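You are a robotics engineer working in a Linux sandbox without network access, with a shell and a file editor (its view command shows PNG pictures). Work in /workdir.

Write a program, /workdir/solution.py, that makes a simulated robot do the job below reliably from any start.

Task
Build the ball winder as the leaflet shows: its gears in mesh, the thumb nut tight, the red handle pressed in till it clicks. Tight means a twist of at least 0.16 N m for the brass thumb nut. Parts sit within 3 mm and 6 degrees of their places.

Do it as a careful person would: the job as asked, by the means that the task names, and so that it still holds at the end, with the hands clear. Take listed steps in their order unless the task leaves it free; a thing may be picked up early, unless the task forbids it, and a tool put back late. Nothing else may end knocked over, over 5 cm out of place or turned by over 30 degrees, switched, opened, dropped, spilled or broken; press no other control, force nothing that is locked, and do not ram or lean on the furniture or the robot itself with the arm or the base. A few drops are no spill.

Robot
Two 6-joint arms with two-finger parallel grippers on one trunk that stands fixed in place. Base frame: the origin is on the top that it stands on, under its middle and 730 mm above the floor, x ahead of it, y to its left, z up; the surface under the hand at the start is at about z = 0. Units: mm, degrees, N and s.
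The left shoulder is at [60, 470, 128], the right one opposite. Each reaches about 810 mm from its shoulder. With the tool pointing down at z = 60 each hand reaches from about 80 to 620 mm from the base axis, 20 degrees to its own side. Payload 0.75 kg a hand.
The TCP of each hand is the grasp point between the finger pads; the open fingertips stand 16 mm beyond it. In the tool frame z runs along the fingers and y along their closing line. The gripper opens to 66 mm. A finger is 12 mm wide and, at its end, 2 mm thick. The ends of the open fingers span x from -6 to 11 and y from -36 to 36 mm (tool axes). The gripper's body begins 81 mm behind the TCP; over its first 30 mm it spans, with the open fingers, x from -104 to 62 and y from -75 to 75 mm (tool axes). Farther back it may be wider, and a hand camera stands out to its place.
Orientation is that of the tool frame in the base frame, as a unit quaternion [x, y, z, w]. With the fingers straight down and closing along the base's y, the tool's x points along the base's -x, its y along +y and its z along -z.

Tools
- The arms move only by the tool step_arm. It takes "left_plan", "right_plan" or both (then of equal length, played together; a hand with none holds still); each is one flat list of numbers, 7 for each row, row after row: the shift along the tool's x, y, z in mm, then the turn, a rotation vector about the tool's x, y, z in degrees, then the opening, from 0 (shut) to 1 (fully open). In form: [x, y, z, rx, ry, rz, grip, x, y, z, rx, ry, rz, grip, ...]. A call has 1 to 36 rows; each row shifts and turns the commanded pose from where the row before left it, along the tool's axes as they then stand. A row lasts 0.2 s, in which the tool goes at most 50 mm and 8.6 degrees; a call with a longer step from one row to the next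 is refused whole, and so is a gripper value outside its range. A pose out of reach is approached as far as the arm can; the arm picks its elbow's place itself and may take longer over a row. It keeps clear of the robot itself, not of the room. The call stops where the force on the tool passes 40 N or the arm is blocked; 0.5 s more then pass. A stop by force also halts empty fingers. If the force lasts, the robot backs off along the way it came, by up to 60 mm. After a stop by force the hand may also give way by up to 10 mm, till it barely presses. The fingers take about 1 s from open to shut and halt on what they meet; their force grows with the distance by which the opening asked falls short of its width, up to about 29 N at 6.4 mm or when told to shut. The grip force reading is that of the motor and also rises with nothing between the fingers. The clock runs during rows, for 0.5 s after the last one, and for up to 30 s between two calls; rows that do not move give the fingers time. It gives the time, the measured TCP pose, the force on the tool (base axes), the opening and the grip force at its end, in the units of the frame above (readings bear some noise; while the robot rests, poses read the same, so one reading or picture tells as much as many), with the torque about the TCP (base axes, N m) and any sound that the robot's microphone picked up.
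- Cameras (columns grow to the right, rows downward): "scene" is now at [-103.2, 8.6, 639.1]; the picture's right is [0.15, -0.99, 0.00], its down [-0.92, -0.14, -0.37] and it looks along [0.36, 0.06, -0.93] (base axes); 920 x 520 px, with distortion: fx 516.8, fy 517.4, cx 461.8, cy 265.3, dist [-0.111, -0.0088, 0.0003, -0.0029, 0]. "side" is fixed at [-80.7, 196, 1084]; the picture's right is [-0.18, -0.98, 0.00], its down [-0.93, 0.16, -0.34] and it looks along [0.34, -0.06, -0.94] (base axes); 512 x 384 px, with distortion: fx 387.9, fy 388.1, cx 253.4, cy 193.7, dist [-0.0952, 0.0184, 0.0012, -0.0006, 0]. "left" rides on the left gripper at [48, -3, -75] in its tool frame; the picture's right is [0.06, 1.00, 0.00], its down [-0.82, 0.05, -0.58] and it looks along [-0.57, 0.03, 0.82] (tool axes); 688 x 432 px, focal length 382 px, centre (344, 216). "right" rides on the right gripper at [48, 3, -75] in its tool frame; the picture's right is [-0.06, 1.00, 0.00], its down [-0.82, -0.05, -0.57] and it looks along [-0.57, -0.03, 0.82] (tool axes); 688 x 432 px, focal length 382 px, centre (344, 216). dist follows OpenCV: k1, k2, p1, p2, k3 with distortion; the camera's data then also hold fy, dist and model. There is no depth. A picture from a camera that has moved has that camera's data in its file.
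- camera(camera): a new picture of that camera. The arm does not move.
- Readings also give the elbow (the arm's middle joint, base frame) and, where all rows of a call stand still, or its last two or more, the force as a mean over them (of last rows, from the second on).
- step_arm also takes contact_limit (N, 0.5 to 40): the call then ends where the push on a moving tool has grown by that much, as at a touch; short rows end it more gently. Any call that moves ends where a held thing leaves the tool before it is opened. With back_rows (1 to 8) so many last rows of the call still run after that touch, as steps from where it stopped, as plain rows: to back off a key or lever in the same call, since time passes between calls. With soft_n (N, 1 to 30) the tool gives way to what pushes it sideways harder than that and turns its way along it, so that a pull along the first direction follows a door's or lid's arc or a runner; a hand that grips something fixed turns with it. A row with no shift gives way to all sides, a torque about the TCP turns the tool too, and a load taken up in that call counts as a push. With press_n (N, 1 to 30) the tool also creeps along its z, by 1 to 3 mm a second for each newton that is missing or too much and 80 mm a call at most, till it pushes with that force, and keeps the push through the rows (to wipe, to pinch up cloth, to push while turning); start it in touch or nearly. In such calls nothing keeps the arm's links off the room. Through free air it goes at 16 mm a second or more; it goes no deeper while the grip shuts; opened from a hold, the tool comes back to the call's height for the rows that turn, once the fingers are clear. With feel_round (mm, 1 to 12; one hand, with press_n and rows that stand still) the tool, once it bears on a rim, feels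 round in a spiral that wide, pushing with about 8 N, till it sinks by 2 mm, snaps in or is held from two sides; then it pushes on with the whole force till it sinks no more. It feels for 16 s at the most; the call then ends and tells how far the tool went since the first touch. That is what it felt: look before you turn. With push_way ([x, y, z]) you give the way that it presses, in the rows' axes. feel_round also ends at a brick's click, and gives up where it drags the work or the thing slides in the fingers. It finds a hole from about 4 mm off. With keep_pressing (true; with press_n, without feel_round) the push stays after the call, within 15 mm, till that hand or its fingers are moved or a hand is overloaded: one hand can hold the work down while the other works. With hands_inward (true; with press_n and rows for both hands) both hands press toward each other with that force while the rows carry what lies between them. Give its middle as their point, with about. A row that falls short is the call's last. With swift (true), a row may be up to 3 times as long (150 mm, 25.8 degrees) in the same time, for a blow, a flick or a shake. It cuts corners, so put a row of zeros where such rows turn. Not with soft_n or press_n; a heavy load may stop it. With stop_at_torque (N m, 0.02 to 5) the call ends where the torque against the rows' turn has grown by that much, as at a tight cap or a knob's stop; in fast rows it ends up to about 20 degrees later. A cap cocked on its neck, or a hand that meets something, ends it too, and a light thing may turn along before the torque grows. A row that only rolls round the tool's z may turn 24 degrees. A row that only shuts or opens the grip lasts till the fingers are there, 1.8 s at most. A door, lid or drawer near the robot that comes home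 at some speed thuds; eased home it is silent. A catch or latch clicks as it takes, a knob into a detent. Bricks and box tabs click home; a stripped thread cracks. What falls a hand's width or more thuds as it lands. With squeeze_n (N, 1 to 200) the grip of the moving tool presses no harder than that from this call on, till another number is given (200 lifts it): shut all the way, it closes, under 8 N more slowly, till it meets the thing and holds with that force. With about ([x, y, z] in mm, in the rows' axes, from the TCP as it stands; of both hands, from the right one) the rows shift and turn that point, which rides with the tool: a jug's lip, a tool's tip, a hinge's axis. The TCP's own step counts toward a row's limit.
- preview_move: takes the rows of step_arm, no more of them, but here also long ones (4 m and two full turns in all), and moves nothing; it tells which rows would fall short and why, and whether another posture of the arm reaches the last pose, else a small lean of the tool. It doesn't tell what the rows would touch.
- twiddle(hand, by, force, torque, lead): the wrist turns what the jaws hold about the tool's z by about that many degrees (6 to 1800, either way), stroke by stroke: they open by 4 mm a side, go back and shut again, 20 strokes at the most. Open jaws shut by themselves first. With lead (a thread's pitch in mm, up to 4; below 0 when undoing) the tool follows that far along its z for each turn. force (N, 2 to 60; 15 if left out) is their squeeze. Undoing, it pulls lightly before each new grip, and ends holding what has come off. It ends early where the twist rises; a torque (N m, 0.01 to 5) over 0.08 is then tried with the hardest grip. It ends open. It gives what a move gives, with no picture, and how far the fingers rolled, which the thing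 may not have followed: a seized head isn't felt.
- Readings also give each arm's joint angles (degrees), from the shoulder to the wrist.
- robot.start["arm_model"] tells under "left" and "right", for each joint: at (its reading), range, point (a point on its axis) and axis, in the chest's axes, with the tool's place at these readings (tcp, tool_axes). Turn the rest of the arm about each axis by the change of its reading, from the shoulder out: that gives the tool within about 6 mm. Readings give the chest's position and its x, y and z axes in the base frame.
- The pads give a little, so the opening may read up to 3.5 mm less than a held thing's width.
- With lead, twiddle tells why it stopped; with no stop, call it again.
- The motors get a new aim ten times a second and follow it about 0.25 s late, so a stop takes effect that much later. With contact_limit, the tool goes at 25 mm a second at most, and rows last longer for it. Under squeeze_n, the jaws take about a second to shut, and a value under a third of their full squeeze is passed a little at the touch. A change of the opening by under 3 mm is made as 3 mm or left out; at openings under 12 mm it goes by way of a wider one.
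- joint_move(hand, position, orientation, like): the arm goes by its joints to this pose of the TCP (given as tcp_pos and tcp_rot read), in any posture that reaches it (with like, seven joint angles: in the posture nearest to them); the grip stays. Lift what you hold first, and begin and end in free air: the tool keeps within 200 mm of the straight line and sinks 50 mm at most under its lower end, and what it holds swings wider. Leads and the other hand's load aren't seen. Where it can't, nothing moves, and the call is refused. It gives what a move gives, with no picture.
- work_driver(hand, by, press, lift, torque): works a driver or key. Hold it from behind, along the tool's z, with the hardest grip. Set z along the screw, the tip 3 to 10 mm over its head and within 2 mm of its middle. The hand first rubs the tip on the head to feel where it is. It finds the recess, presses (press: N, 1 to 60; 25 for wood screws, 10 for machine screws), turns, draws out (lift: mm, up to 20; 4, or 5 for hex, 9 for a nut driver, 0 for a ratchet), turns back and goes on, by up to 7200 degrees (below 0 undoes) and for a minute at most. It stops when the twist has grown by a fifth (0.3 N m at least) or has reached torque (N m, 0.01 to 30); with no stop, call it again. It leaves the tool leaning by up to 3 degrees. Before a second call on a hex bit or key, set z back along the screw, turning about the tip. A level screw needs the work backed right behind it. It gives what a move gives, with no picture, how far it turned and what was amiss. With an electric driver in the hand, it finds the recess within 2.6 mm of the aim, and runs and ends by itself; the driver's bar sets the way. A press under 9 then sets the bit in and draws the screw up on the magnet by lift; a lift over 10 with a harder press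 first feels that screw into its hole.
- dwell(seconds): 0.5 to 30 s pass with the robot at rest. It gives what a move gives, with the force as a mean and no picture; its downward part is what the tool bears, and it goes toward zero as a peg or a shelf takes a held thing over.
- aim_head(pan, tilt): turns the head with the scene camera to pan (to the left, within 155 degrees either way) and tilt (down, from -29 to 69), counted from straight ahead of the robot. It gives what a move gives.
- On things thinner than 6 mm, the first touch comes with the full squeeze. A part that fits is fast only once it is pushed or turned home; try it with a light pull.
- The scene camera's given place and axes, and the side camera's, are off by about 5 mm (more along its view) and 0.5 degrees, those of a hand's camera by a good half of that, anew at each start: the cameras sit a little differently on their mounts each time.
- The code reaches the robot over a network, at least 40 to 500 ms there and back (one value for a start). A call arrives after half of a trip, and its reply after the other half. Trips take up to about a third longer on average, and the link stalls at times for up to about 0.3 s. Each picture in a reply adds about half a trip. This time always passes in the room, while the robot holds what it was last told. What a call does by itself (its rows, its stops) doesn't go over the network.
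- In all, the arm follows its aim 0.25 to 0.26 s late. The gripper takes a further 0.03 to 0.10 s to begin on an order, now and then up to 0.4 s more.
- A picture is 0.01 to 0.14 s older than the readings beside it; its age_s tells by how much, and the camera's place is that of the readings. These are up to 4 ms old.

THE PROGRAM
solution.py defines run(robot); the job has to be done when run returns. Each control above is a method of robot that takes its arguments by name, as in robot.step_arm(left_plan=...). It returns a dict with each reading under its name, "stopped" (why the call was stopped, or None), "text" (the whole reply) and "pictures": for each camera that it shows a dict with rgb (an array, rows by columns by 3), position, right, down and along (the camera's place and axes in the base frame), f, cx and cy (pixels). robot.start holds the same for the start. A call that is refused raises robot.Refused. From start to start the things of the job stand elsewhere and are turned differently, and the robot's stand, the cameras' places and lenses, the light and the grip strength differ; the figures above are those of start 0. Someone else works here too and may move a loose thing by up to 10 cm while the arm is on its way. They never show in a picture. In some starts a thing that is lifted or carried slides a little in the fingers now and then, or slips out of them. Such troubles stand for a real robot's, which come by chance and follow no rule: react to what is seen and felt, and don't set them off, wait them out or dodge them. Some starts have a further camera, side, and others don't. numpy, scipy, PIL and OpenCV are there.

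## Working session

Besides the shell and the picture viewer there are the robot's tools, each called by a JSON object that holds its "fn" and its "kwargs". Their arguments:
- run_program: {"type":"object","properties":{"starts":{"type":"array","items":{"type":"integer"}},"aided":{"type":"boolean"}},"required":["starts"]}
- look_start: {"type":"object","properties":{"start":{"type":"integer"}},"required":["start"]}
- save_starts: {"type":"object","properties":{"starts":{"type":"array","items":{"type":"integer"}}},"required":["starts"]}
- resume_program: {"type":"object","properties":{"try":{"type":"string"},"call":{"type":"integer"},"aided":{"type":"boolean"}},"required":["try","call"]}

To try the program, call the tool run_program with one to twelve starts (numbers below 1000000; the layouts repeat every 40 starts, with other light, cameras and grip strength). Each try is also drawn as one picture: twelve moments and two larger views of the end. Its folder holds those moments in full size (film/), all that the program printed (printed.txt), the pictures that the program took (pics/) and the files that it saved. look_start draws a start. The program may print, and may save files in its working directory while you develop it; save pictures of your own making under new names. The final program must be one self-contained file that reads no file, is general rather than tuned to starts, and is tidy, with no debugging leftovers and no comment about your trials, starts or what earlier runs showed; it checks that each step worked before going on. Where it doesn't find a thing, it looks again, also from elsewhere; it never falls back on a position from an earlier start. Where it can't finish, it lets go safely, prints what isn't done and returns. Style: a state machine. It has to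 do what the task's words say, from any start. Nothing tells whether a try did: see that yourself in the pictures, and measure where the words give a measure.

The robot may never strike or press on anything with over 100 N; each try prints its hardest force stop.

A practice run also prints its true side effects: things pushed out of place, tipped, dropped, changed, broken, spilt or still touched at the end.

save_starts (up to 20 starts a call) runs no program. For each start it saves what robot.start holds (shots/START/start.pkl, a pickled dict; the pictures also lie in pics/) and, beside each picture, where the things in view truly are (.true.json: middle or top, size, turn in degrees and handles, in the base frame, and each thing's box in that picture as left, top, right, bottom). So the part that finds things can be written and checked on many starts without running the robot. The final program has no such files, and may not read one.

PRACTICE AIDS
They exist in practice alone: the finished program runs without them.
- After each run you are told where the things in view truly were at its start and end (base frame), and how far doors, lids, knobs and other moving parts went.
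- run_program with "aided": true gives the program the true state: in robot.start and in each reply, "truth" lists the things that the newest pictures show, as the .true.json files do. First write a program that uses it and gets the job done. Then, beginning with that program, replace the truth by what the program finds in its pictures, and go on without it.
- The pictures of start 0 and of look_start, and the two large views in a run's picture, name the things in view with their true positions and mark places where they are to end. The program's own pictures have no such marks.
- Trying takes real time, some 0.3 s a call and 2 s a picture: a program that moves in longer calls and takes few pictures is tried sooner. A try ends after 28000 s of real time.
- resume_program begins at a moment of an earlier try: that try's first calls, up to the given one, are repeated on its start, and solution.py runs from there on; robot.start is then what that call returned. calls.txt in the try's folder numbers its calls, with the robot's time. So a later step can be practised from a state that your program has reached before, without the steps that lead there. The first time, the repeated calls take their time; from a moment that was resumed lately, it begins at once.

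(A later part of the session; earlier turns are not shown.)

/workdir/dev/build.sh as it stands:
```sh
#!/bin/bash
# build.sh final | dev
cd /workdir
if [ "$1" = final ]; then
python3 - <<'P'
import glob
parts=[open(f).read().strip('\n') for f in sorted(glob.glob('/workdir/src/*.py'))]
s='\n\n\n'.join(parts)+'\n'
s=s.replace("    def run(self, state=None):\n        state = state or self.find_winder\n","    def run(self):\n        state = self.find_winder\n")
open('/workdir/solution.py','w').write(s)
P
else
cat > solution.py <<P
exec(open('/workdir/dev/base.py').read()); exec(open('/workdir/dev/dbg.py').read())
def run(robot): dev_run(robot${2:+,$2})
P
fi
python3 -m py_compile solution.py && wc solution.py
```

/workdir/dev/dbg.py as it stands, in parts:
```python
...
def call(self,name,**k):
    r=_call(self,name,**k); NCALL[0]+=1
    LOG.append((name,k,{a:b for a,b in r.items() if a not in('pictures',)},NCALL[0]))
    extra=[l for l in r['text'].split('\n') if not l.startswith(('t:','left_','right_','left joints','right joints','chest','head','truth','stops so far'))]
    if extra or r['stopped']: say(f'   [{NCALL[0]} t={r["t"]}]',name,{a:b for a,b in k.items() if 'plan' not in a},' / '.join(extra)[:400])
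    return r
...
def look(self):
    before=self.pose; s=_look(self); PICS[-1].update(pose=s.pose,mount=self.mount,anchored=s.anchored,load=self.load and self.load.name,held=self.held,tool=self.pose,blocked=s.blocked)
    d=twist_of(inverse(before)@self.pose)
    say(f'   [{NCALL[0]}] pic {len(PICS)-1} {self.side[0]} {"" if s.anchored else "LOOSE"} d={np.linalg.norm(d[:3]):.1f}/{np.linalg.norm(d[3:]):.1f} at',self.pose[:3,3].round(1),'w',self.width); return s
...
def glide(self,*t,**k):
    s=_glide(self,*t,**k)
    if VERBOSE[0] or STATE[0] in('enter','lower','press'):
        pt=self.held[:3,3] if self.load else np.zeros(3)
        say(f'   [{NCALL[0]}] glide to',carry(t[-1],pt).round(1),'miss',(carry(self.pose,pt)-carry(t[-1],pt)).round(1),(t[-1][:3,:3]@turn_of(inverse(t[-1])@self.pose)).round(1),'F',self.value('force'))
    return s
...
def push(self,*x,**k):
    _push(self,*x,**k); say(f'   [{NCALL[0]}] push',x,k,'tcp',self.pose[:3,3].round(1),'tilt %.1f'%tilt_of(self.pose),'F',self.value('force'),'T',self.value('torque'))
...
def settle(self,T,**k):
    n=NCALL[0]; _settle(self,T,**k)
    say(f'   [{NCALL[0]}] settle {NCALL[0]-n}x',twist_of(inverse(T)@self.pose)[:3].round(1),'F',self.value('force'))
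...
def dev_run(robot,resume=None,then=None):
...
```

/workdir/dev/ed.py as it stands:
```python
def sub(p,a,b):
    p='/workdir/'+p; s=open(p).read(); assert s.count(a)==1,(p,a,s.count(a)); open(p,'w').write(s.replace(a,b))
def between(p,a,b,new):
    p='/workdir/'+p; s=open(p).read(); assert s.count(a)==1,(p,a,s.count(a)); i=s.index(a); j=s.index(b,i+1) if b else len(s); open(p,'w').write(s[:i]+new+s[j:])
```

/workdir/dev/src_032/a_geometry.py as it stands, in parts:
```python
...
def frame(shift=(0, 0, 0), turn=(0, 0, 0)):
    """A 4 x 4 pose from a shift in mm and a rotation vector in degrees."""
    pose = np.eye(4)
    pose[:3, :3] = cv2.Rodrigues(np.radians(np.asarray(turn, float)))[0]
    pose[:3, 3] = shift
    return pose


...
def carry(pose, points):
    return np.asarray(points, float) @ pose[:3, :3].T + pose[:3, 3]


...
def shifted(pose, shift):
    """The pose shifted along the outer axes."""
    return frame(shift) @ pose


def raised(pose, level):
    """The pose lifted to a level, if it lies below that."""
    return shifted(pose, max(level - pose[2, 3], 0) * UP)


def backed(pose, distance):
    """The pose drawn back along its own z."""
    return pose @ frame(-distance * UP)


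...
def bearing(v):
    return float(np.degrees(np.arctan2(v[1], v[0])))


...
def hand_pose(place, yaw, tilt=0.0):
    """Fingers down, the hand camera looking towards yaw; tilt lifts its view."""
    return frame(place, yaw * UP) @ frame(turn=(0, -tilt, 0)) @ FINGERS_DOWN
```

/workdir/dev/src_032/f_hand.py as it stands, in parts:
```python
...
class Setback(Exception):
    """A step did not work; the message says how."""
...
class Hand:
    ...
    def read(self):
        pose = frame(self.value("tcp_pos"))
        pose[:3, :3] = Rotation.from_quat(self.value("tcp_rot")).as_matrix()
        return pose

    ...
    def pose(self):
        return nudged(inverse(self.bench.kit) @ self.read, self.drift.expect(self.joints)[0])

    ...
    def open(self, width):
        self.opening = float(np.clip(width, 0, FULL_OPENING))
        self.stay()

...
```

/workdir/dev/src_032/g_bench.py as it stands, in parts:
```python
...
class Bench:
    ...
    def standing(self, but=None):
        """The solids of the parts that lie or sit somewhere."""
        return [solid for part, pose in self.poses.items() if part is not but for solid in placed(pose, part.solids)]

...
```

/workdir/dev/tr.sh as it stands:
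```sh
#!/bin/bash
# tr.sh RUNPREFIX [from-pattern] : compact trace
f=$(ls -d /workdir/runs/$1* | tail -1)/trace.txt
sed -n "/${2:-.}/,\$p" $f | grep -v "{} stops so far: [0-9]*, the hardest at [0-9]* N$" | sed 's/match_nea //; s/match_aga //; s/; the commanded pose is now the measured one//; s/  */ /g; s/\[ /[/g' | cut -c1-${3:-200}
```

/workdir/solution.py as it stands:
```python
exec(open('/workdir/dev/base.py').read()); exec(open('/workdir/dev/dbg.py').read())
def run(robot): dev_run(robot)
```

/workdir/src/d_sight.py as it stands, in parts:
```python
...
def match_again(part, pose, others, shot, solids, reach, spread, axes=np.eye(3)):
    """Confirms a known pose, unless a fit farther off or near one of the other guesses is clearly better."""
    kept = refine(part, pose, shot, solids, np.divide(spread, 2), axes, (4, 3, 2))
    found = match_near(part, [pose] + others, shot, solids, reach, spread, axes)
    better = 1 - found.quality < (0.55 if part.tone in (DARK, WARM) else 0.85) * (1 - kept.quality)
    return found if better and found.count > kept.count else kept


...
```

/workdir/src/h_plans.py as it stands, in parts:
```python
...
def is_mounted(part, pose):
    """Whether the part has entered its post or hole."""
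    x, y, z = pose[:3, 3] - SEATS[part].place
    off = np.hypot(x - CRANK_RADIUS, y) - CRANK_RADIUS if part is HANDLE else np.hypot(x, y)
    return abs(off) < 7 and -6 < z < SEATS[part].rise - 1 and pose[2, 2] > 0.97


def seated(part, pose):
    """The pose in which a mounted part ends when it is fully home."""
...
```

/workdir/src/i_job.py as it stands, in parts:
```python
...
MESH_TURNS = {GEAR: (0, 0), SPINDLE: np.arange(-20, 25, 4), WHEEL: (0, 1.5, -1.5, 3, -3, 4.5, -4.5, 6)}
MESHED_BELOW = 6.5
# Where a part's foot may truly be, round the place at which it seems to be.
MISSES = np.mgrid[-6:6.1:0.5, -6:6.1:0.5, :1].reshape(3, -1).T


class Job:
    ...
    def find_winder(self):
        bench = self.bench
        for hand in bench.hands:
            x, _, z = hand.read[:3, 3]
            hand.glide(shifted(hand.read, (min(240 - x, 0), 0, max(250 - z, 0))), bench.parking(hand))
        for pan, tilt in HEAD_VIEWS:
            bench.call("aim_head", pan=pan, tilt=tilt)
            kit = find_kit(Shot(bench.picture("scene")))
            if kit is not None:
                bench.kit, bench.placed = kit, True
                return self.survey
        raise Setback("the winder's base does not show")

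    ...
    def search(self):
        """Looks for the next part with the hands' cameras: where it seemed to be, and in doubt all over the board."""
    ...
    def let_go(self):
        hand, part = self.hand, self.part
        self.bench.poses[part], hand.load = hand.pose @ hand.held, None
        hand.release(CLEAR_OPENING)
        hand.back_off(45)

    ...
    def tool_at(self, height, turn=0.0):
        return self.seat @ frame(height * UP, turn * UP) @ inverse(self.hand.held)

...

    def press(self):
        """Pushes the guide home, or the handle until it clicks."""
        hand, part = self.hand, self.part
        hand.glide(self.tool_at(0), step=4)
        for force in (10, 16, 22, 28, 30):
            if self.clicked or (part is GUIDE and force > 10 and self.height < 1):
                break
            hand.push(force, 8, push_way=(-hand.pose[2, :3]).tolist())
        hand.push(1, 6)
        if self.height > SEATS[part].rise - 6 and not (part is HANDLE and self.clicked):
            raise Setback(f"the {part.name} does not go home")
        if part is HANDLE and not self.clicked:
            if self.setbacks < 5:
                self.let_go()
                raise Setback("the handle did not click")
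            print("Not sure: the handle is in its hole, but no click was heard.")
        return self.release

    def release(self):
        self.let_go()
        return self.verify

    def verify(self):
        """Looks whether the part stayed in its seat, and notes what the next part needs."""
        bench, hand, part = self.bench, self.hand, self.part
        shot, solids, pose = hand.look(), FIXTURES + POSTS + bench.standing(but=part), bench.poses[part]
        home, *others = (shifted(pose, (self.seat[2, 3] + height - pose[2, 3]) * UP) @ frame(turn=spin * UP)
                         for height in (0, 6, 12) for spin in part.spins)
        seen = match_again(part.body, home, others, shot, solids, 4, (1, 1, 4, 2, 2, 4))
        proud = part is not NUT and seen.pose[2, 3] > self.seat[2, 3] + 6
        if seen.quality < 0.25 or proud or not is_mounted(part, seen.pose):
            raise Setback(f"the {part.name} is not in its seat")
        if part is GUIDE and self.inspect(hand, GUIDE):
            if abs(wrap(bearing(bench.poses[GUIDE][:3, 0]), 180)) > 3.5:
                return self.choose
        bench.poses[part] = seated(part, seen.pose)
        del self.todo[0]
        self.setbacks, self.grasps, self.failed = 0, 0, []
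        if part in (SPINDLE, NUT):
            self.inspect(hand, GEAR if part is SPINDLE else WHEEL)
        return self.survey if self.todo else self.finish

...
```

```bash
cd /workdir && python3 - <<'P'
exec(open('dev/ed.py').read())
sub('src/i_job.py','''            if self.clicked or (part is GUIDE and force > 10 and self.height < 1):
                break
            hand.push(force, 8, push_way=(-hand.pose[2, :3]).tolist())
''','''            if self.clicked:
                break
            hand.push(force, 8, push_way=(-hand.pose[2, :3]).tolist())
            if part is GUIDE and self.height < (1 if force < 16 else 4):
                break
''')
sub('src/i_job.py','''        bench = self.bench
        for hand in bench.hands:
            if not hand.holds:
''','''        bench = self.bench
        bench.call("dwell", seconds=0.5)
        for hand in bench.hands:
            if not hand.holds:
''')
P
grep -n "def call\|Bench.call\|_call" dev/dbg.py | head; grep -n "^ *30[4-8]\b" runs/033_start161/calls.txt | cut -c1-100; sed -n '/^def dev_run/,$p' dev/dbg.py | head -30; dev/build.sh dev "('033_start161',306,'verify')"
```

```text
5:_call=Bench.call; _pic=Bench.picture; _look=Hand.look
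6:def call(self,name,**k):
7:    r=_call(self,name,**k); NCALL[0]+=1
24:Bench.call=call; Bench.picture=picture; Hand.look=look; Bench.overview=overview
304:304 598.6 s step_arm
305:305 601.7 s step_arm
306:306 603.4 s step_arm
307:307 603.5 s camera
308:308 605.0 s step_arm
def dev_run(robot,resume=None,then=None):
    try:
        if resume:
            run_,call_,name=resume; blob=pickle.load(open(glob.glob(f'/workdir/runs/{run_}*/log.pkl')[0],'rb'))['check'][(call_,name)]
            START[0]=pickle.loads(blob)['start']
            class R:
                start=START[0]; Refused=robot.Refused
                def camera(s,camera): return dict(pictures={camera:START[0]['pictures'][camera]})
            job=Job(R()); job.bench.robot=robot; job.bench.reading=robot.start; thaw(job,blob); NCALL[0]=call_; del PICS[:]
            if then: then(job)
            else: job.run(getattr(job,name))
        else:
            START[0]=dict(robot.start,pictures={k:dict(v,rgb=v['rgb'][:8,:8]) for k,v in robot.start['pictures'].items()})
            Job(robot).run()
    except KeyboardInterrupt: pass
    except Exception: say(traceback.format_exc()); print(traceback.format_exc()[-600:])
    finally: save()
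  2   5 145 solution.py
```

```bash
cd /workdir && dev/build.sh dev "('033_start161',309,'survey')"
```

```text
  2   5 145 solution.py
```

{"fn": "resume_program", "kwargs": {"try": "033_start161", "call": 309}}

```text
start 161: the program ran to its end; ended at 931 s after 170 calls; force stops 0; side effects: none; picture: runs/034_start161/film.png
truly, at the start (base frame, mm): small gear middle [304.0, 139.0, 20.0], turned 75.0 degrees; yarn spindle middle [95.0, 272.0, 67.0], turned 62.0 degrees; crank wheel middle [268.0, -224.0, 24.0], turned -1.0 degrees; yarn guide middle [250.0, 270.0, 63.0], turned -90.0 degrees; brass thumb nut middle [101.0, -180.0, 16.0], turned 133.0 degrees; crank handle middle [243.0, -42.0, 17.0], turned -115.0 degrees; winder project board middle [190.0, 20.0, 14.0], turned -90.0 degrees; red jumper middle [466.0, -107.0, 24.0], its own corners (two of the hem, then the upper outer ends) [[479.0, -11.0, 5.0], [554.0, -193.0, 3.0], [491.0, -150.0, 8.0], [411.0, -113.0, 3.0]], the middle of its top edge [532.0, -83.0, 1.0], 20% lying open; ball winder base middle [145.0, 25.0, 49.0], turned -90.0 degrees; ball winder leaflet middle [482.0, 289.0, 133.0], turned -86.0 degrees
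truly, at the end (base frame, mm): small gear middle [144.0, 28.0, 50.0], turned -105.0 degrees; yarn spindle middle [144.0, 70.0, 96.0], turned -47.0 degrees; crank wheel middle [143.0, -49.0, 54.0], turned -31.0 degrees; yarn guide middle [144.0, 145.0, 73.0], turned -87.0 degrees; brass thumb nut middle [143.0, -49.0, 77.0], turned 100.0 degrees; crank handle middle [175.0, -68.0, 76.0], turned -126.0 degrees; ball winder leaflet middle [482.0, 289.0, 133.0], turned -86.0 degrees
Setback: the handle did not click.
Setback: the handle did not click.
Setback: the handle did not click.
Setback: the handle did not click.
Not sure: the handle is in its hole, but no click was heard.
The ball winder is built.
```

```bash
cd /workdir && grep -n "heard" dev/dbg.py src/*.py | cut -c1-220; dev/tr.sh 034_start161 "" 250 | sed -E "s/\{'push_way[^}]*\}//; s/'push_way[^}]*\}//" | cut -c1-130 | head -32
```

```text
src/g_bench.py:9:        self.poses, self.heard = {}, ""
src/g_bench.py:17:        self.heard += str(self.reading.get("heard", ""))
src/i_job.py:38:        return "snap" in self.bench.heard or "click" in self.bench.heard
src/i_job.py:375:        self.bench.heard, self.lag = "", 0
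src/i_job.py:476:            print("Not sure: the handle is in its hole, but no click was heard.")
== survey [309] t=606.6 real=800 handle left
 [312] pic 0 overview True [-0.7 -1.2 -0.3]
 find_part handle q0.93 [36.7 -75.8 42. ] tilt 0.6 yaw 0.0
 find_part yarn guide q0.88 [104.9 246.8 10.5] tilt 0.8 yaw 10.4
== search [312] t=612.5 real=806 handle left
 [315] pic 1 r d=0.6/0.1 at [37.4 -79.2 128.8] w 66.0
 find_part handle q1.12 [37.6 -76.9 42.6] tilt 0.1 yaw 0.0
== choose [315] t=622.5 real=815 handle left
== approach [315] t=622.5 real=816 handle right
 [318] pic 2 r d=0.2/0.2 at [35.1 -88.2 161.7] w 38.0
 match_lyi handle q0.87 [36.6 -77.3 42.4] tilt 0.0 yaw 0.0
 [319] settle 0x [-0. -0.1 -1.3] F [1.0, 2.9, 6.8]
 [320] pic 3 r d=0.2/0.1 at [35.6 -81.2 130.4] w 38.0
 match_lyi handle q0.90 [36.6 -76.9 42.1] tilt 0.1 yaw 0.0
== take [320] t=632.4 real=825 handle right
 [322] settle 0x [-0.1 -0.1 -0.3] F [0.8, 1.9, 5.6]
== press [323] t=637.1 real=829 handle right
 [324] glide to [36.6 -76.9 40.1] miss [0.5 1.4 1.5] [0.4 -0. -0.4] F [3.1, 4.4, 12.3]
 [325] push (10, 8)  tcp [37.9 -74.4 105.9] tilt 12.5 F [3.3, 7.7, 15.7] T [-0.4, 0.25, 0.06]
 [326] push (16, 8)  tcp [38.3 -73.3 105.5] tilt 13.3 F [2.0, 5.3, 19.8] T [-0.39, 0.05, 0.08]
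 [327] push (22, 8)  tcp [38.3 -71.8 104.6] tilt 14.2 F [3.2, 4.3, 26.4] T [-0.4, 0.04, 0.15]
 [328] push (28, 8)  tcp [38.2 -70.4 88.5] tilt 15.0 F [2.8, 3.6, 24.9] T [-0.4, 0.05, 0.07]
 [329] push (30, 8)  tcp [38.7 -67.3 83.3] tilt 16.6 F [2.0, -0.6, 33.5] T [-0.43, 0.43, 0.14]
 [330] push (1, 6) {} tcp [36.8 -77.5 82.4] tilt 13.9 F [4.9, 8.2, 9.8] T [0.61, 0.01, -0.14]
 [332] glide to [36.3 -94.5 120.3] miss [-7.7 0.1 -3.1] [-0.6 0.6 0.3] F [0.7, -1.8, -8.7]
 SETBACK the handle did not click
== recover [332] t=656.0 real=877 handle right
== survey [335] t=660.1 real=880 handle right
 [338] pic 4 overview True [-1. -1.1 -0.3]
 find_part handle q0.92 [36.4 -81.8 39.7] tilt 0.5 yaw 0.0
 find_part yarn guide q0.84 [104.9 246.9 10.8] tilt 0.5 yaw 11.8
== search [338] t=665.7 real=886 handle right
```

```bash
cd /workdir && python3 - <<'P'
import glob,re,collections
C=collections.Counter(); odd=[]
for f in sorted(glob.glob('/workdir/runs/0[123]*_start*/trace.txt')):
    if int(f.split('/')[3][:3]) in (34,): continue
    name=None; seq=[]
    for l in open(f):
        if l.startswith('=='):
            if seq:
                C[tuple(s[0] for s in seq)]+=1
                z=[s[1] for s in seq if s[1]]
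                if z and (max(z)-min(z)>6 or len(seq)>5): odd.append((f.split('/')[3],seq))
            seq=[]; name=l.split()[1]=='press' and 'handle' in l
        elif name:
            m=re.search(r'push \((\d+), \d+\).*tcp \[\s*\S+\s+\S+\s+(\S+?)\s*\]',l)
            if m: seq.append((int(m.group(1)),float(m.group(2))))
            elif 'snap' in l: seq.append(('snap',None))
print(C)
for o in odd: print(o)
P
```

```text
Counter({(10, 'snap', 16, 1): 61, (10, 16, 'snap', 22, 1): 17, ('snap', 10, 1): 15, (10, 'snap', 18, 26): 1, (8, 14, 'snap', 20): 1, (10, 16, 22, 28, 30, 1): 1, (1,): 1, (10, 16, 22, 28, 'snap', 30, 1): 1, (10, 16, 22, 'snap', 28, 1): 1})
('016_start2', [(10, 99.0), (16, 97.8), (22, 95.4), (28, 68.6), (30, 65.6), (1, 65.2)])
('028_start109', [(10, 107.3), (16, 106.8), (22, 106.4), (28, 106.1), ('snap', None), (30, 105.9), (1, 105.7)])
('031_start136', [(10, 106.6), (16, 105.9), (22, 102.2), ('snap', None), (28, 84.8), (1, 85.5)])
('032_start136', [(10, 104.8), (16, 104.0), ('snap', None), (22, 91.5), (1, 91.8)])
```

```bash
cd /workdir && grep -n "^HANDLE" -A3 src/c_things.py; grep -n "def hand_pose" -A5 src/*.py; grep -n "def hand_points" -A14 src/e_arm.py; grep -n "def thaw" -B8 -A10 dev/dbg.py | cut -c1-200
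```

```text
175:HANDLE = Part("handle", RED, [(0, 0), (2.85, 0), (3.75, 0.9), (3.75, 11), (6.35, 11), (5.8, 39.3), (9.35, 52.8),
176-                              (9.4, 67), (5.95, 71), (0, 71)])
177-GUIDE = LoopedPart("yarn guide", DARK, [(0, 0), (2.9, 0), (4, 1.2), (4, 16), (6.5, 16), (6.5, 66), (3, 70), (0, 70)],
178-                   16, 92.9, 9.6, 1.55)
src/a_geometry.py:76:def hand_pose(place, yaw, tilt=0.0):
src/a_geometry.py-77-    """Fingers down, the hand camera looking towards yaw; tilt lifts its view."""
src/a_geometry.py-78-    return frame(place, yaw * UP) @ frame(turn=(0, -tilt, 0)) @ FINGERS_DOWN
28:def hand_points(width):
29-    """Points on the fingers, then on the gripper's body and cameras, in the tool's frame."""
30-    fingers = [(x, side * (width / 2 + y), z)
31-               for z in (16, 10, 3, -5, -14, -24, -38, -52, -66)
32-               for x in np.linspace(max(-2 - 0.37 * (16 - z), -26), min(8 + 0.25 * (16 - z), 30), 4)
33-               for y in (0.1 * (16 - z), min(2 + 0.44 * (16 - z), 28)) for side in (1, -1)]
34-    rail = [(x, y, z) for x in (-24, 0, 24) for y in np.linspace(-76, 76, 9) for z in (-80, -100, -125)]
35-    cameras = [(x, y, z) for y in (-26, 0, 26)
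36-               for x, z in ((44, -70), (63, -70), (63, -95), (-45, -90), (-65, -90), (-85, -90),
37-                            (-105, -90), (-105, -115), (-105, -140))]
38-    wrist = [(*(48 * heading(angle))[:2], z) for angle in range(0, 360, 45) for z in (-150, -190, -230)]
39-    return np.array(fingers), np.array(rail + cameras + wrist)
40-
41-
42-def hand_solids(width):
77-        if isinstance(v,Hold): return ('@hold',tuple(v))
78-        if isinstance(v,Grasp): return ('@grasp',[enc(x) for x in v])
79-        if isinstance(v,list): return [enc(x) for x in v]
80-        if isinstance(v,dict): return ('@dict',[(enc(a),enc(b)) for a,b in v.items()])
81-        return v
82-    b=job.bench
83-    return pickle.dumps(dict(job=enc({k:v for k,v in vars(job).items() if k!='bench'}),kit=b.kit,board=b.board,poses=enc(b.poses),start=START[0],
84-        hands=[(enc({k:v for k,v in vars(h).items() if k not in('bench','chain','drift')}),{k:v for k,v in vars(h.drift).items() if k!='chain'}) for h in b.hands]))
85:def thaw(job,blob):
86-    b=job.bench; d=pickle.loads(blob); holds=list(TOP_HOLDS.values())+sum(SIDE_HOLDS.values(),[])
87-    def dec(v):
88-        if isinstance(v,tuple) and len(v)==2 and isinstance(v[0],str):
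89-            if v[0]=='@part': return [p for p in PARTS if p.name==v[1]][0]
90-            if v[0]=='@hand': return getattr(b,v[1])
91-            if v[0]=='@hold': return min(holds,key=lambda h:np.abs(np.array(h)[:4]-v[1][:4]).sum())
92-            if v[0]=='@grasp': return Grasp(*[dec(x) for x in v[1]])
93-            if v[0]=='@dict': return {dec(a):dec(c) for a,c in v[1]}
94-        if isinstance(v,list): return [dec(x) for x in v]
95-        return v
```

```bash
cd /workdir && python3 - <<'P'
exec(open('dev/ed.py').read())
between('src/i_job.py','    def press(self):','    def release(self):','''    def press(self):
        """Pushes the guide home, or the handle until it clicks or slides in the fingers."""
        hand, part = self.hand, self.part
        hand.glide(self.tool_at(0), step=4)
        for force, low_enough in PUSHES[part]:
            hand.push(force, 8, push_way=(-hand.pose[2, :3]).tolist())
            if self.clicked or self.height < low_enough:
                break
        hand.push(1, 6)
        if part is HANDLE and self.clicked:
            return self.release
        if self.height > SEATS[part].rise - (6 if part is GUIDE else 3):
            raise Setback(f"the {part.name} does not go home")
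        return self.release if part is GUIDE else self.thumb

    def thumb(self):
        """Presses on the handle's knob with shut fingers, which push harder than a grip can hold."""
        hand = self.hand
        self.let_go()
        view, knob = hand.pose, carry(self.find_fitted(8), HANDLE.height * UP)
        tool = hand_pose(knob, bearing(-view[:3, 0])) @ frame((-3, 0, -16))
        hand.open(0)
        hand.glide(backed(tool, 15), backed(tool, 5), step=10)
        hand.settle(backed(tool, 5), across=1.0, along=2)
        hand.glide(backed(tool, -2), step=4)
        for force in (16, 22, 28, 30):
            if not self.clicked and hand.pose[2, 3] > tool[2, 3] - 10:
                hand.push(force, 8)
        hand.push(1, 6)
        hand.glide(raised(hand.pose, view[2, 3]), view, step=10)
        hand.open(self.grasp.opening)
        if not self.clicked:
            if self.setbacks < 4:
                raise Setback("the handle did not click")
            print("Not sure: the handle is in its hole, but no click was heard.")
        return self.verify

''')
between('src/i_job.py','    def verify(self):','        if part is GUIDE and self.inspect','''    def find_fitted(self, proud):
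        """The pose of the part that was just let go, if it stands no more than this proud of its seat."""
        bench, part = self.bench, self.part
        shot, solids, pose = self.hand.look(), FIXTURES + POSTS + bench.standing(but=part), bench.poses[part]
        home, *others = (shifted(pose, (self.seat[2, 3] + height - pose[2, 3]) * UP) @ frame(turn=spin * UP)
                         for height in (0, 6, 12) for spin in part.spins)
        seen = match_again(part.body, home, others, shot, solids, 4, (1, 1, 4, 2, 2, 4))
        if seen.quality < 0.25 or seen.pose[2, 3] > self.seat[2, 3] + proud or not is_mounted(part, seen.pose):
            raise Setback(f"the {part.name} is not in its seat")
        return seen.pose

    def verify(self):
        """Looks whether the part stayed in its seat, and notes what the next part needs."""
        bench, hand, part = self.bench, self.hand, self.part
        pose = self.find_fitted(10 if part is NUT else 6)
''')
sub('src/i_job.py','bench.poses[part] = seated(part, seen.pose)','bench.poses[part] = seated(part, pose)')
sub('src/i_job.py','''MESHED_BELOW = 6.5
''','''MESHED_BELOW = 6.5
# The pushes on a held peg, each with the height over its seat below which no harder one follows.
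PUSHES = {GUIDE: ((10, 1), (16, 4), (22, 4), (28, 4)), HANDLE: ((10, -5), (16, -5), (22, -5))}
''')
P
cat > solution.py <<'P'
exec(open('/workdir/dev/base.py').read()); exec(open('/workdir/dev/dbg.py').read())
PUSHES[HANDLE]=((2,-5),)
def run(robot): dev_run(robot,RESUME)
P
for r in 154 155 160 163; do dev/tr.sh 033_start$r "" 250 | grep "== press.*handle" -A6 | sed -E "s/\{'push_way[^}]*\}//; s/'push_way[^}]*\}//" | cut -c1-100 | grep "==\|snap"; done
```

```text
== press [257] t=495.0 real=780 handle right
 [260 t=500.9] step_arm {'press_n': 16,  heard: snap
== release [261] t=502.9 real=807 handle right
== press [283] t=502.0 real=818 handle right
 [286 t=507.4] step_arm {'press_n': 16,  heard: snap
== release [287] t=509.2 real=842 handle right
== press [284] t=491.0 real=828 handle right
 [287 t=496.6] step_arm {'press_n': 16,  heard: snap
== release [288] t=498.4 real=854 handle right
== press [278] t=528.9 real=842 handle right
 [282 t=537.1] step_arm {'press_n': 22,  heard: snap
```

```bash
cd /workdir && sed -i "s/RESUME/('033_start163',278,'press')/" solution.py && cat solution.py
```

```text
exec(open('/workdir/dev/base.py').read()); exec(open('/workdir/dev/dbg.py').read())
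PUSHES[HANDLE]=((2,-5),)
def run(robot): dev_run(robot,('033_start163',278,'press'))
```

{"fn": "resume_program", "kwargs": {"try": "033_start163", "call": 278}}

```text
start 163: the program ran to its end; ended at 632 s after 60 calls; force stops 0; side effects: none; picture: runs/035_start163/film.png
truly, at the start (base frame, mm): small gear middle [279.0, 64.0, 20.0], turned 100.0 degrees; yarn spindle middle [123.0, 243.0, 67.0], turned -112.0 degrees; crank wheel middle [217.0, -206.0, 24.0], turned 115.0 degrees; yarn guide middle [250.0, 270.0, 63.0], turned -90.0 degrees; brass thumb nut middle [282.0, -63.0, 16.0], turned 162.0 degrees; crank handle middle [185.0, 330.0, 13.0], turned 136.0 degrees; ball winder leaflet middle [490.0, 241.0, 133.0], turned -78.0 degrees; winder project board middle [190.0, 20.0, 14.0], turned -90.0 degrees; red jumper middle [466.0, -107.0, 24.0], its own corners (two of the hem, then the upper outer ends) [[479.0, -11.0, 5.0], [554.0, -193.0, 3.0], [491.0, -150.0, 8.0], [411.0, -112.0, 3.0]], the middle of its top edge [532.0, -83.0, 1.0], 20% lying open; ball winder base middle [145.0, 25.0, 49.0], turned -90.0 degrees
truly, at the end (base frame, mm): small gear middle [145.0, 27.0, 50.0], turned 131.0 degrees; yarn spindle middle [145.0, 69.0, 96.0], turned -97.0 degrees; crank wheel middle [145.0, -51.0, 54.0], turned 100.0 degrees; yarn guide middle [145.0, 145.0, 73.0], turned -89.0 degrees; brass thumb nut middle [145.0, -50.0, 77.0], turned 30.0 degrees; crank handle middle [139.0, -14.0, 76.0], turned 84.0 degrees; ball winder leaflet middle [490.0, 241.0, 133.0], turned -78.0 degrees
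The ball winder is built.
```

```bash
cd /workdir && dev/tr.sh 035_start163 "" 250 | sed -E "s/\{'push_way[^}]*\}//; s/'push_way[^}]*\}//" | cut -c1-130 | head -28
```

```text
== press [278] t=528.9 real=653 handle right
 [279] glide to [-7.9 -38.2 40.1] miss [0.9 -0.1 1.5] [0.1 -0.1 -0.2] F [0.6, -0.7, 5.2]
 [280] push (2, 8)  tcp [-7.2 -38.4 106.8] tilt 12.2 F [0.9, -2.1, 5.8] T [-0.31, 0.12, -0.04]
 [281] push (1, 6) {} tcp [-7.2 -38.4 106.8] tilt 12.2 F [-0.2, -1.9, 5.9] T [-0.3, 0.13, -0.05]
== thumb [281] t=534.5 real=665 handle right
 [284] pic 0 r d=0.2/0.1 at [-10.5 -46.9 148.7] w 37.3
 handle q0.65 [-6.7 -38.3 41.6] tilt 0.1 yaw -20.2
 [287] settle 1x [-0.2 -0.1 0.6] F [-3.7, -14.2, -1.4]
 [289] push (16, 8) {} tcp [-5.3 -31.5 129.2] tilt 1.4 F [1.2, 11.3, 20.7] T [-0.49, 0.07, -0.02]
 [290 t=550.6] step_arm {'press_n': 22} heard: snap
 [290] push (22, 8) {} tcp [-5.7 -31.9 128.1] tilt 2.1 F [0.4, 7.5, 26.7] T [-0.61, 0.12, -0.02]
 [291] push (1, 6) {} tcp [-5.6 -34.3 128.4] tilt 0.8 F [-1.0, -5.9, 5.2] T [-0.11, 0.04, 0.01]
== verify [293] t=557.4 real=696 handle right
 [294] pic 1 r d=0.1/0.0 at [-9.3 -48.4 142.9] w 44.6
 handle q0.69 [-6.5 -38.4 40.7] tilt 0.1 yaw -20.2
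== survey [294] t=557.4 real=697 yarn guide right
 [297] pic 2 overview True [-0.2 -0.4 0.1]
 find_part yarn guide q0.92 [105.7 245.3 11.2] tilt 0.3 yaw -1.2
== choose [297] t=563.5 real=703 yarn guide right
== approach [297] t=563.5 real=703 yarn guide left
 [300] pic 3 l d=0.6/0.2 at [94.4 244.2 127.5] w 33.0
 match_lyi yarn guide q0.72 [105. 245.2 11.1] tilt 0.3 yaw -1.2
 [301] settle 0x [0.9 0.2 -1.8] F [-0.6, -2.1, 5.9]
 [302] pic 4 l d=0.7/0.1 at [99.5 245.2 95.7] w 33.0
 match_lyi yarn guide q0.73 [105.1 245.3 11.1] tilt 0.3 yaw -1.1
== take [302] t=571.9 real=710 yarn guide left
 [305] settle 1x [0.6 0.1 0.5] F [6.8, -8.9, -0.2]
 [308] pic 5 l d=0.1/0.0 at [104.5 246.8 101.6] w 12.6
```

```bash
cd /workdir && sed -i "s/dev_run(robot,.*/dev_run(robot)/" solution.py && cat solution.py && cp -r src dev/src_036
```

```text
exec(open('/workdir/dev/base.py').read()); exec(open('/workdir/dev/dbg.py').read())
PUSHES[HANDLE]=((2,-5),)
def run(robot): dev_run(robot)
```

{"fn": "run_program", "kwargs": {"starts": [166,167,168,169,170,171,172,173,174,175,176,177]}}

```text
start 166: the program ran to its end; ended at 695 s after 358 calls; force stops 0; side effects: none; picture: runs/036_start166/film.png
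truly, at the start (base frame, mm): small gear middle [304.0, 33.0, 20.0], turned 23.0 degrees; yarn spindle middle [89.0, 283.0, 67.0], turned 103.0 degrees; crank wheel middle [188.0, -197.0, 24.0], turned -80.0 degrees; yarn guide middle [250.0, 270.0, 63.0], turned -90.0 degrees; brass thumb nut middle [293.0, -193.0, 16.0], turned -97.0 degrees; crank handle middle [222.0, 206.0, 17.0], turned 90.0 degrees; winder project board middle [190.0, 20.0, 14.0], turned -90.0 degrees; red jumper middle [466.0, -107.0, 24.0], its own corners (two of the hem, then the upper outer ends) [[479.0, -11.0, 5.0], [554.0, -193.0, 3.0], [491.0, -150.0, 8.0], [411.0, -113.0, 3.0]], the middle of its top edge [532.0, -83.0, 1.0], 20% lying open; ball winder base middle [145.0, 25.0, 49.0], turned -90.0 degrees; ball winder leaflet middle [462.0, 287.0, 133.0], turned -87.0 degrees
truly, at the end (base frame, mm): small gear middle [144.0, 28.0, 50.0], turned 126.0 degrees; yarn spindle middle [145.0, 70.0, 96.0], turned 123.0 degrees; crank wheel middle [145.0, -49.0, 54.0], turned -113.0 degrees; yarn guide middle [145.0, 145.0, 73.0], turned -89.0 degrees; brass thumb nut middle [145.0, -50.0, 77.0], turned -115.0 degrees; crank handle middle [130.0, -83.0, 76.0], turned 73.0 degrees; ball winder leaflet middle [462.0, 287.0, 133.0], turned -87.0 degrees
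Setback: the crank wheel is not where it was.
The ball winder is built.

start 167: the program ran to its end; ended at 654 s after 341 calls; force stops 0; side effects: none; picture: runs/036_start167/film.png
truly, at the start (base frame, mm): small gear middle [272.0, 138.0, 20.0], turned -132.0 degrees; yarn spindle middle [117.0, 314.0, 67.0], turned 12.0 degrees; crank wheel middle [277.0, -138.0, 24.0], turned 85.0 degrees; yarn guide middle [250.0, 270.0, 63.0], turned -90.0 degrees; brass thumb nut middle [238.0, -7.0, 16.0], turned -45.0 degrees; crank handle middle [284.0, 223.0, 17.0], turned -86.0 degrees; ball winder leaflet middle [467.0, 259.0, 133.0], turned -80.0 degrees; red jumper middle [466.0, -107.0, 24.0], its own corners (two of the hem, then the upper outer ends) [[479.0, -11.0, 5.0], [554.0, -193.0, 3.0], [491.0, -150.0, 8.0], [411.0, -112.0, 3.0]], the middle of its top edge [532.0, -83.0, 1.0], 20% lying open; winder project board middle [190.0, 20.0, 14.0], turned -90.0 degrees; ball winder base middle [145.0, 25.0, 49.0], turned -90.0 degrees
truly, at the end (base frame, mm): small gear middle [145.0, 28.0, 50.0], turned -107.0 degrees; yarn spindle middle [145.0, 70.0, 96.0], turned 29.0 degrees; crank wheel middle [145.0, -50.0, 54.0], turned 66.0 degrees; yarn guide middle [145.0, 145.0, 73.0], turned -89.0 degrees; brass thumb nut middle [145.0, -50.0, 77.0], turned -25.0 degrees; crank handle middle [160.0, -16.0, 76.0], turned -71.0 degrees; ball winder leaflet middle [467.0, 259.0, 133.0], turned -80.0 degrees
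The ball winder is built.

start 168: the program ran to its end; ended at 733 s after 317 calls; force stops 0; side effects: none; picture: runs/036_start168/film.png
truly, at the start (base frame, mm): small gear middle [290.0, 57.0, 20.0], turned -36.0 degrees; yarn spindle middle [132.0, 311.0, 67.0], turned 50.0 degrees; crank wheel middle [150.0, -205.0, 24.0], turned -90.0 degrees; yarn guide middle [250.0, 270.0, 63.0], turned -90.0 degrees; brass thumb nut middle [282.0, -115.0, 16.0], turned 125.0 degrees; crank handle middle [253.0, 131.0, 17.0], turned 82.0 degrees; winder project board middle [190.0, 20.0, 14.0], turned -90.0 degrees; ball winder base middle [145.0, 25.0, 49.0], turned -90.0 degrees; red jumper middle [466.0, -107.0, 24.0], its own corners (two of the hem, then the upper outer ends) [[479.0, -11.0, 5.0], [554.0, -193.0, 3.0], [491.0, -150.0, 8.0], [411.0, -112.0, 3.0]], the middle of its top edge [532.0, -83.0, 1.0], 20% lying open; ball winder leaflet middle [499.0, 231.0, 133.0], turned -97.0 degrees
truly, at the end (base frame, mm): small gear middle [144.0, 27.0, 50.0], turned -25.0 degrees; yarn spindle middle [145.0, 70.0, 96.0], turned 50.0 degrees; crank wheel middle [144.0, -50.0, 54.0], turned -127.0 degrees; yarn guide middle [145.0, 144.0, 73.0], turned -90.0 degrees; brass thumb nut middle [144.0, -50.0, 77.0], turned 115.0 degrees; crank handle middle [122.0, -79.0, 76.0], turned 72.0 degrees; ball winder leaflet middle [499.0, 231.0, 133.0], turned -97.0 degrees
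The ball winder is built.

start 169: the program ran to its end; ended at 931 s after 411 calls; force stops 0; side effects: none; picture: runs/036_start169/film.png
truly, at the start (base frame, mm): small gear middle [299.0, 149.0, 20.0], turned -154.0 degrees; yarn spindle middle [93.0, 287.0, 67.0], turned 51.0 degrees; crank wheel middle [100.0, -187.0, 24.0], turned -178.0 degrees; yarn guide middle [250.0, 270.0, 63.0], turned -90.0 degrees; brass thumb nut middle [315.0, -139.0, 9.0], turned 137.0 degrees; crank handle middle [317.0, -7.0, 13.0], turned -39.0 degrees; red jumper middle [466.0, -107.0, 24.0], its own corners (two of the hem, then the upper outer ends) [[479.0, -11.0, 5.0], [554.0, -193.0, 3.0], [491.0, -150.0, 8.0], [411.0, -113.0, 3.0]], the middle of its top edge [532.0, -83.0, 1.0], 20% lying open; winder project board middle [190.0, 20.0, 14.0], turned -90.0 degrees; ball winder base middle [145.0, 25.0, 49.0], turned -90.0 degrees; ball winder leaflet middle [460.0, 233.0, 133.0], turned -89.0 degrees
truly, at the end (base frame, mm): small gear middle [145.0, 27.0, 50.0], turned -166.0 degrees; yarn spindle middle [146.0, 69.0, 96.0], turned 102.0 degrees; crank wheel middle [146.0, -51.0, 54.0], turned 157.0 degrees; yarn guide middle [146.0, 144.0, 73.0], turned -90.0 degrees; brass thumb nut middle [145.0, -51.0, 77.0], turned 86.0 degrees; crank handle middle [112.0, -36.0, 76.0], turned -81.0 degrees; ball winder leaflet middle [460.0, 233.0, 133.0], turned -89.0 degrees
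Setback: the thumb nut does not show in the fingers.
Setback: the thumb nut does not show in the fingers.
Setback: the thumb nut does not show in the fingers.
Setback: the handle does not go in.
The ball winder is built.

start 170: the program ran to its end; ended at 725 s after 342 calls; force stops 0; side effects: none; picture: runs/036_start170/film.png
truly, at the start (base frame, mm): small gear middle [179.0, 194.0, 20.0], turned -91.0 degrees; yarn spindle middle [81.0, 263.0, 67.0], turned 108.0 degrees; crank wheel middle [107.0, -258.0, 24.0], turned -42.0 degrees; yarn guide middle [250.0, 220.0, 63.0], turned -90.0 degrees; brass thumb nut middle [313.0, 120.0, 11.0], turned -101.0 degrees; crank handle middle [316.0, -54.0, 8.0], turned -20.0 degrees; ball winder leaflet middle [486.0, 190.0, 133.0], turned -78.0 degrees; red jumper middle [466.0, -157.0, 24.0], its own corners (two of the hem, then the upper outer ends) [[479.0, -61.0, 5.0], [554.0, -243.0, 3.0], [491.0, -200.0, 8.0], [411.0, -163.0, 3.0]], the middle of its top edge [532.0, -133.0, 1.0], 20% lying open; winder project board middle [190.0, -30.0, 14.0], turned -90.0 degrees; ball winder base middle [145.0, -25.0, 49.0], turned -90.0 degrees
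truly, at the end (base frame, mm): small gear middle [144.0, -21.0, 50.0], turned -25.0 degrees; yarn spindle middle [145.0, 21.0, 96.0], turned 155.0 degrees; crank wheel middle [144.0, -99.0, 54.0], turned -103.0 degrees; yarn guide middle [145.0, 96.0, 73.0], turned -90.0 degrees; brass thumb nut middle [144.0, -99.0, 77.0], turned 27.0 degrees; crank handle middle [135.0, -135.0, 76.0], turned -33.0 degrees; ball winder leaflet middle [486.0, 190.0, 133.0], turned -78.0 degrees; red jumper middle [466.0, -157.0, 24.0], its own corners (two of the hem, then the upper outer ends) [[479.0, -61.0, 5.0], [554.0, -243.0, 3.0], [491.0, -200.0, 8.0], [411.0, -163.0, 3.0]], the middle of its top edge [532.0, -133.0, 1.0], 20% lying open
The ball winder is built.

start 171: the program ran to its end; ended at 572 s after 311 calls; force stops 0; side effects: none; picture: runs/036_start171/film.png
truly, at the start (base frame, mm): small gear middle [249.0, 92.0, 20.0], turned 10.0 degrees; yarn spindle middle [83.0, 304.0, 67.0], turned 29.0 degrees; crank wheel middle [140.0, -216.0, 24.0], turned -22.0 degrees; yarn guide middle [250.0, 270.0, 63.0], turned -90.0 degrees; brass thumb nut middle [239.0, -35.0, 16.0], turned -145.0 degrees; crank handle middle [273.0, 179.0, 17.0], turned 40.0 degrees; ball winder leaflet middle [491.0, 268.0, 133.0], turned -79.0 degrees; winder project board middle [190.0, 20.0, 14.0], turned -90.0 degrees; ball winder base middle [145.0, 25.0, 49.0], turned -90.0 degrees; red jumper middle [466.0, -107.0, 24.0], its own corners (two of the hem, then the upper outer ends) [[479.0, -11.0, 5.0], [554.0, -193.0, 3.0], [491.0, -150.0, 8.0], [411.0, -112.0, 3.0]], the middle of its top edge [532.0, -83.0, 1.0], 20% lying open
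truly, at the end (base frame, mm): small gear middle [143.0, 25.0, 50.0], turned 31.0 degrees; yarn spindle middle [144.0, 67.0, 96.0], turned 47.0 degrees; crank wheel middle [142.0, -52.0, 54.0], turned -57.0 degrees; yarn guide middle [145.0, 142.0, 73.0], turned -90.0 degrees; brass thumb nut middle [142.0, -53.0, 77.0], turned -146.0 degrees; crank handle middle [162.0, -83.0, 76.0], turned 70.0 degrees; ball winder leaflet middle [491.0, 268.0, 133.0], turned -79.0 degrees
The ball winder is built.

start 172: the program ran to its end; ended at 640 s after 323 calls; force stops 0; side effects: none; picture: runs/036_start172/film.png
truly, at the start (base frame, mm): small gear middle [301.0, 108.0, 20.0], turned -64.0 degrees; yarn spindle middle [170.0, 295.0, 67.0], turned -175.0 degrees; crank wheel middle [219.0, -188.0, 24.0], turned 180.0 degrees; yarn guide middle [250.0, 270.0, 63.0], turned -90.0 degrees; brass thumb nut middle [290.0, -50.0, 16.0], turned -103.0 degrees; crank handle middle [111.0, 201.0, 17.0], turned -165.0 degrees; winder project board middle [190.0, 20.0, 14.0], turned -90.0 degrees; ball winder base middle [145.0, 25.0, 49.0], turned -90.0 degrees; red jumper middle [466.0, -107.0, 24.0], its own corners (two of the hem, then the upper outer ends) [[479.0, -11.0, 5.0], [554.0, -193.0, 3.0], [491.0, -150.0, 8.0], [411.0, -113.0, 3.0]], the middle of its top edge [532.0, -83.0, 1.0], 20% lying open; ball winder leaflet middle [470.0, 281.0, 133.0], turned -93.0 degrees
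truly, at the end (base frame, mm): small gear middle [145.0, 28.0, 50.0], turned -13.0 degrees; yarn spindle middle [145.0, 70.0, 96.0], turned -177.0 degrees; crank wheel middle [146.0, -49.0, 54.0], turned 157.0 degrees; yarn guide middle [145.0, 145.0, 73.0], turned -90.0 degrees; brass thumb nut middle [145.0, -49.0, 77.0], turned -139.0 degrees; crank handle middle [111.0, -35.0, 76.0], turned 91.0 degrees; ball winder leaflet middle [470.0, 281.0, 133.0], turned -93.0 degrees
The ball winder is built.

start 173: the program ran to its end; ended at 679 s after 387 calls; force stops 1, the hardest at 48 N; side effects: none; picture: runs/036_start173/film.png
truly, at the start (base frame, mm): small gear middle [284.0, 118.0, 20.0], turned -156.0 degrees; yarn spindle middle [113.0, 245.0, 67.0], turned -34.0 degrees; crank wheel middle [211.0, -208.0, 24.0], turned 55.0 degrees; yarn guide middle [250.0, 270.0, 63.0], turned -90.0 degrees; brass thumb nut middle [315.0, -40.0, 9.0], turned 145.0 degrees; crank handle middle [305.0, 220.0, 15.0], turned 4.0 degrees; ball winder leaflet middle [496.0, 247.0, 133.0], turned -93.0 degrees; red jumper middle [466.0, -107.0, 24.0], its own corners (two of the hem, then the upper outer ends) [[479.0, -11.0, 5.0], [554.0, -193.0, 3.0], [491.0, -150.0, 8.0], [411.0, -113.0, 3.0]], the middle of its top edge [532.0, -83.0, 1.0], 20% lying open; winder project board middle [190.0, 20.0, 14.0], turned -90.0 degrees; ball winder base middle [145.0, 25.0, 49.0], turned -90.0 degrees
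truly, at the end (base frame, mm): small gear middle [145.0, 27.0, 50.0], turned -135.0 degrees; yarn spindle middle [145.0, 69.0, 96.0], turned -14.0 degrees; crank wheel middle [145.0, -51.0, 54.0], turned 46.0 degrees; yarn guide middle [145.0, 144.0, 73.0], turned -91.0 degrees; brass thumb nut middle [145.0, -50.0, 77.0], turned 116.0 degrees; crank handle middle [171.0, -24.0, 76.0], turned 0.0 degrees; ball winder leaflet middle [496.0, 247.0, 133.0], turned -93.0 degrees
Setback: the thumb nut does not show in the fingers.
Setback: the thumb nut does not show in the fingers.
Setback: the thumb nut does not show in the fingers.
Setback: the fingers missed the handle.
The ball winder is built.

start 174: the program ran to its end; ended at 592 s after 337 calls; force stops 0; side effects: none; picture: runs/036_start174/film.png
truly, at the start (base frame, mm): small gear middle [290.0, 80.0, 20.0], turned -46.0 degrees; yarn spindle middle [166.0, 283.0, 67.0], turned -80.0 degrees; crank wheel middle [189.0, -210.0, 24.0], turned 83.0 degrees; yarn guide middle [250.0, 270.0, 63.0], turned -90.0 degrees; brass thumb nut middle [314.0, -145.0, 9.0], turned -67.0 degrees; crank handle middle [278.0, -72.0, 17.0], turned -60.0 degrees; red jumper middle [466.0, -107.0, 24.0], its own corners (two of the hem, then the upper outer ends) [[479.0, -11.0, 5.0], [554.0, -193.0, 3.0], [491.0, -150.0, 8.0], [411.0, -113.0, 3.0]], the middle of its top edge [532.0, -83.0, 1.0], 20% lying open; winder project board middle [190.0, 20.0, 14.0], turned -90.0 degrees; ball winder base middle [145.0, 25.0, 49.0], turned -90.0 degrees; ball winder leaflet middle [482.0, 238.0, 133.0], turned -82.0 degrees
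truly, at the end (base frame, mm): small gear middle [144.0, 26.0, 50.0], turned -26.0 degrees; yarn spindle middle [144.0, 68.0, 96.0], turned -86.0 degrees; crank wheel middle [143.0, -52.0, 54.0], turned 64.0 degrees; yarn guide middle [144.0, 142.0, 73.0], turned -90.0 degrees; brass thumb nut middle [143.0, -52.0, 77.0], turned 132.0 degrees; crank handle middle [159.0, -19.0, 76.0], turned -84.0 degrees; ball winder leaflet middle [482.0, 238.0, 133.0], turned -82.0 degrees
The ball winder is built.

start 175: the program ran to its end; ended at 686 s after 362 calls; force stops 0; side effects: none; picture: runs/036_start175/film.png
truly, at the start (base frame, mm): small gear middle [297.0, 111.0, 20.0], turned -28.0 degrees; yarn spindle middle [95.0, 311.0, 67.0], turned -118.0 degrees; crank wheel middle [65.0, -220.0, 23.0], turned -54.0 degrees; yarn guide middle [250.0, 270.0, 63.0], turned -90.0 degrees; brass thumb nut middle [312.0, -164.0, 12.0], turned -82.0 degrees; crank handle middle [288.0, 234.0, 17.0], turned -2.0 degrees; winder project board middle [190.0, 20.0, 14.0], turned -90.0 degrees; red jumper middle [466.0, -107.0, 24.0], its own corners (two of the hem, then the upper outer ends) [[479.0, -11.0, 5.0], [554.0, -193.0, 3.0], [491.0, -150.0, 8.0], [411.0, -112.0, 3.0]], the middle of its top edge [532.0, -83.0, 1.0], 20% lying open; ball winder base middle [145.0, 25.0, 49.0], turned -90.0 degrees; ball winder leaflet middle [480.0, 297.0, 133.0], turned -95.0 degrees
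truly, at the end (base frame, mm): small gear middle [145.0, 28.0, 50.0], turned 83.0 degrees; yarn spindle middle [145.0, 70.0, 96.0], turned -93.0 degrees; crank wheel middle [145.0, -49.0, 54.0], turned -130.0 degrees; yarn guide middle [145.0, 145.0, 73.0], turned -91.0 degrees; brass thumb nut middle [145.0, -50.0, 77.0], turned 13.0 degrees; crank handle middle [122.0, -78.0, 76.0], turned 25.0 degrees; ball winder leaflet middle [480.0, 297.0, 133.0], turned -95.0 degrees
The ball winder is built.

start 176: the program ran to its end; ended at 709 s after 341 calls; force stops 0; side effects: none; picture: runs/036_start176/film.png
truly, at the start (base frame, mm): small gear middle [293.0, 175.0, 20.0], turned 112.0 degrees; yarn spindle middle [135.0, 309.0, 67.0], turned 97.0 degrees; crank wheel middle [98.0, -204.0, 24.0], turned 116.0 degrees; yarn guide middle [250.0, 270.0, 63.0], turned -90.0 degrees; brass thumb nut middle [235.0, -201.0, 16.0], turned 40.0 degrees; crank handle middle [264.0, 6.0, 17.0], turned -63.0 degrees; red jumper middle [466.0, -107.0, 24.0], its own corners (two of the hem, then the upper outer ends) [[479.0, -11.0, 5.0], [554.0, -193.0, 3.0], [491.0, -150.0, 8.0], [411.0, -112.0, 3.0]], the middle of its top edge [532.0, -83.0, 1.0], 20% lying open; winder project board middle [190.0, 20.0, 14.0], turned -90.0 degrees; ball winder leaflet middle [509.0, 234.0, 133.0], turned -102.0 degrees; ball winder base middle [145.0, 25.0, 49.0], turned -90.0 degrees
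truly, at the end (base frame, mm): small gear middle [144.0, 25.0, 50.0], turned 123.0 degrees; yarn spindle middle [145.0, 68.0, 96.0], turned 127.0 degrees; crank wheel middle [144.0, -52.0, 54.0], turned 57.0 degrees; yarn guide middle [145.0, 142.0, 73.0], turned -90.0 degrees; brass thumb nut middle [144.0, -52.0, 77.0], turned 8.0 degrees; crank handle middle [164.0, -21.0, 76.0], turned 6.0 degrees; ball winder leaflet middle [509.0, 234.0, 133.0], turned -102.0 degrees
The ball winder is built.

start 177: the program ran to its end; ended at 642 s after 331 calls; force stops 0; side effects: none; picture: runs/036_start177/film.png
truly, at the start (base frame, mm): small gear middle [283.0, 94.0, 20.0], turned 158.0 degrees; yarn spindle middle [93.0, 290.0, 67.0], turned 116.0 degrees; crank wheel middle [196.0, -218.0, 24.0], turned -149.0 degrees; yarn guide middle [250.0, 270.0, 63.0], turned -90.0 degrees; brass thumb nut middle [265.0, -100.0, 16.0], turned -99.0 degrees; crank handle middle [219.0, 222.0, 17.0], turned -93.0 degrees; ball winder leaflet middle [488.0, 249.0, 133.0], turned -96.0 degrees; winder project board middle [190.0, 20.0, 14.0], turned -90.0 degrees; ball winder base middle [145.0, 25.0, 49.0], turned -90.0 degrees; red jumper middle [466.0, -107.0, 24.0], its own corners (two of the hem, then the upper outer ends) [[479.0, -11.0, 5.0], [554.0, -193.0, 3.0], [491.0, -150.0, 8.0], [411.0, -113.0, 3.0]], the middle of its top edge [532.0, -83.0, 1.0], 20% lying open
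truly, at the end (base frame, mm): small gear middle [144.0, 26.0, 50.0], turned 176.0 degrees; yarn spindle middle [144.0, 68.0, 96.0], turned 134.0 degrees; crank wheel middle [144.0, -52.0, 54.0], turned 176.0 degrees; yarn guide middle [145.0, 143.0, 73.0], turned -90.0 degrees; brass thumb nut middle [143.0, -52.0, 77.0], turned -120.0 degrees; crank handle middle [107.0, -49.0, 76.0], turned 38.0 degrees; ball winder leaflet middle [488.0, 249.0, 133.0], turned -96.0 degrees
The ball winder is built.
```

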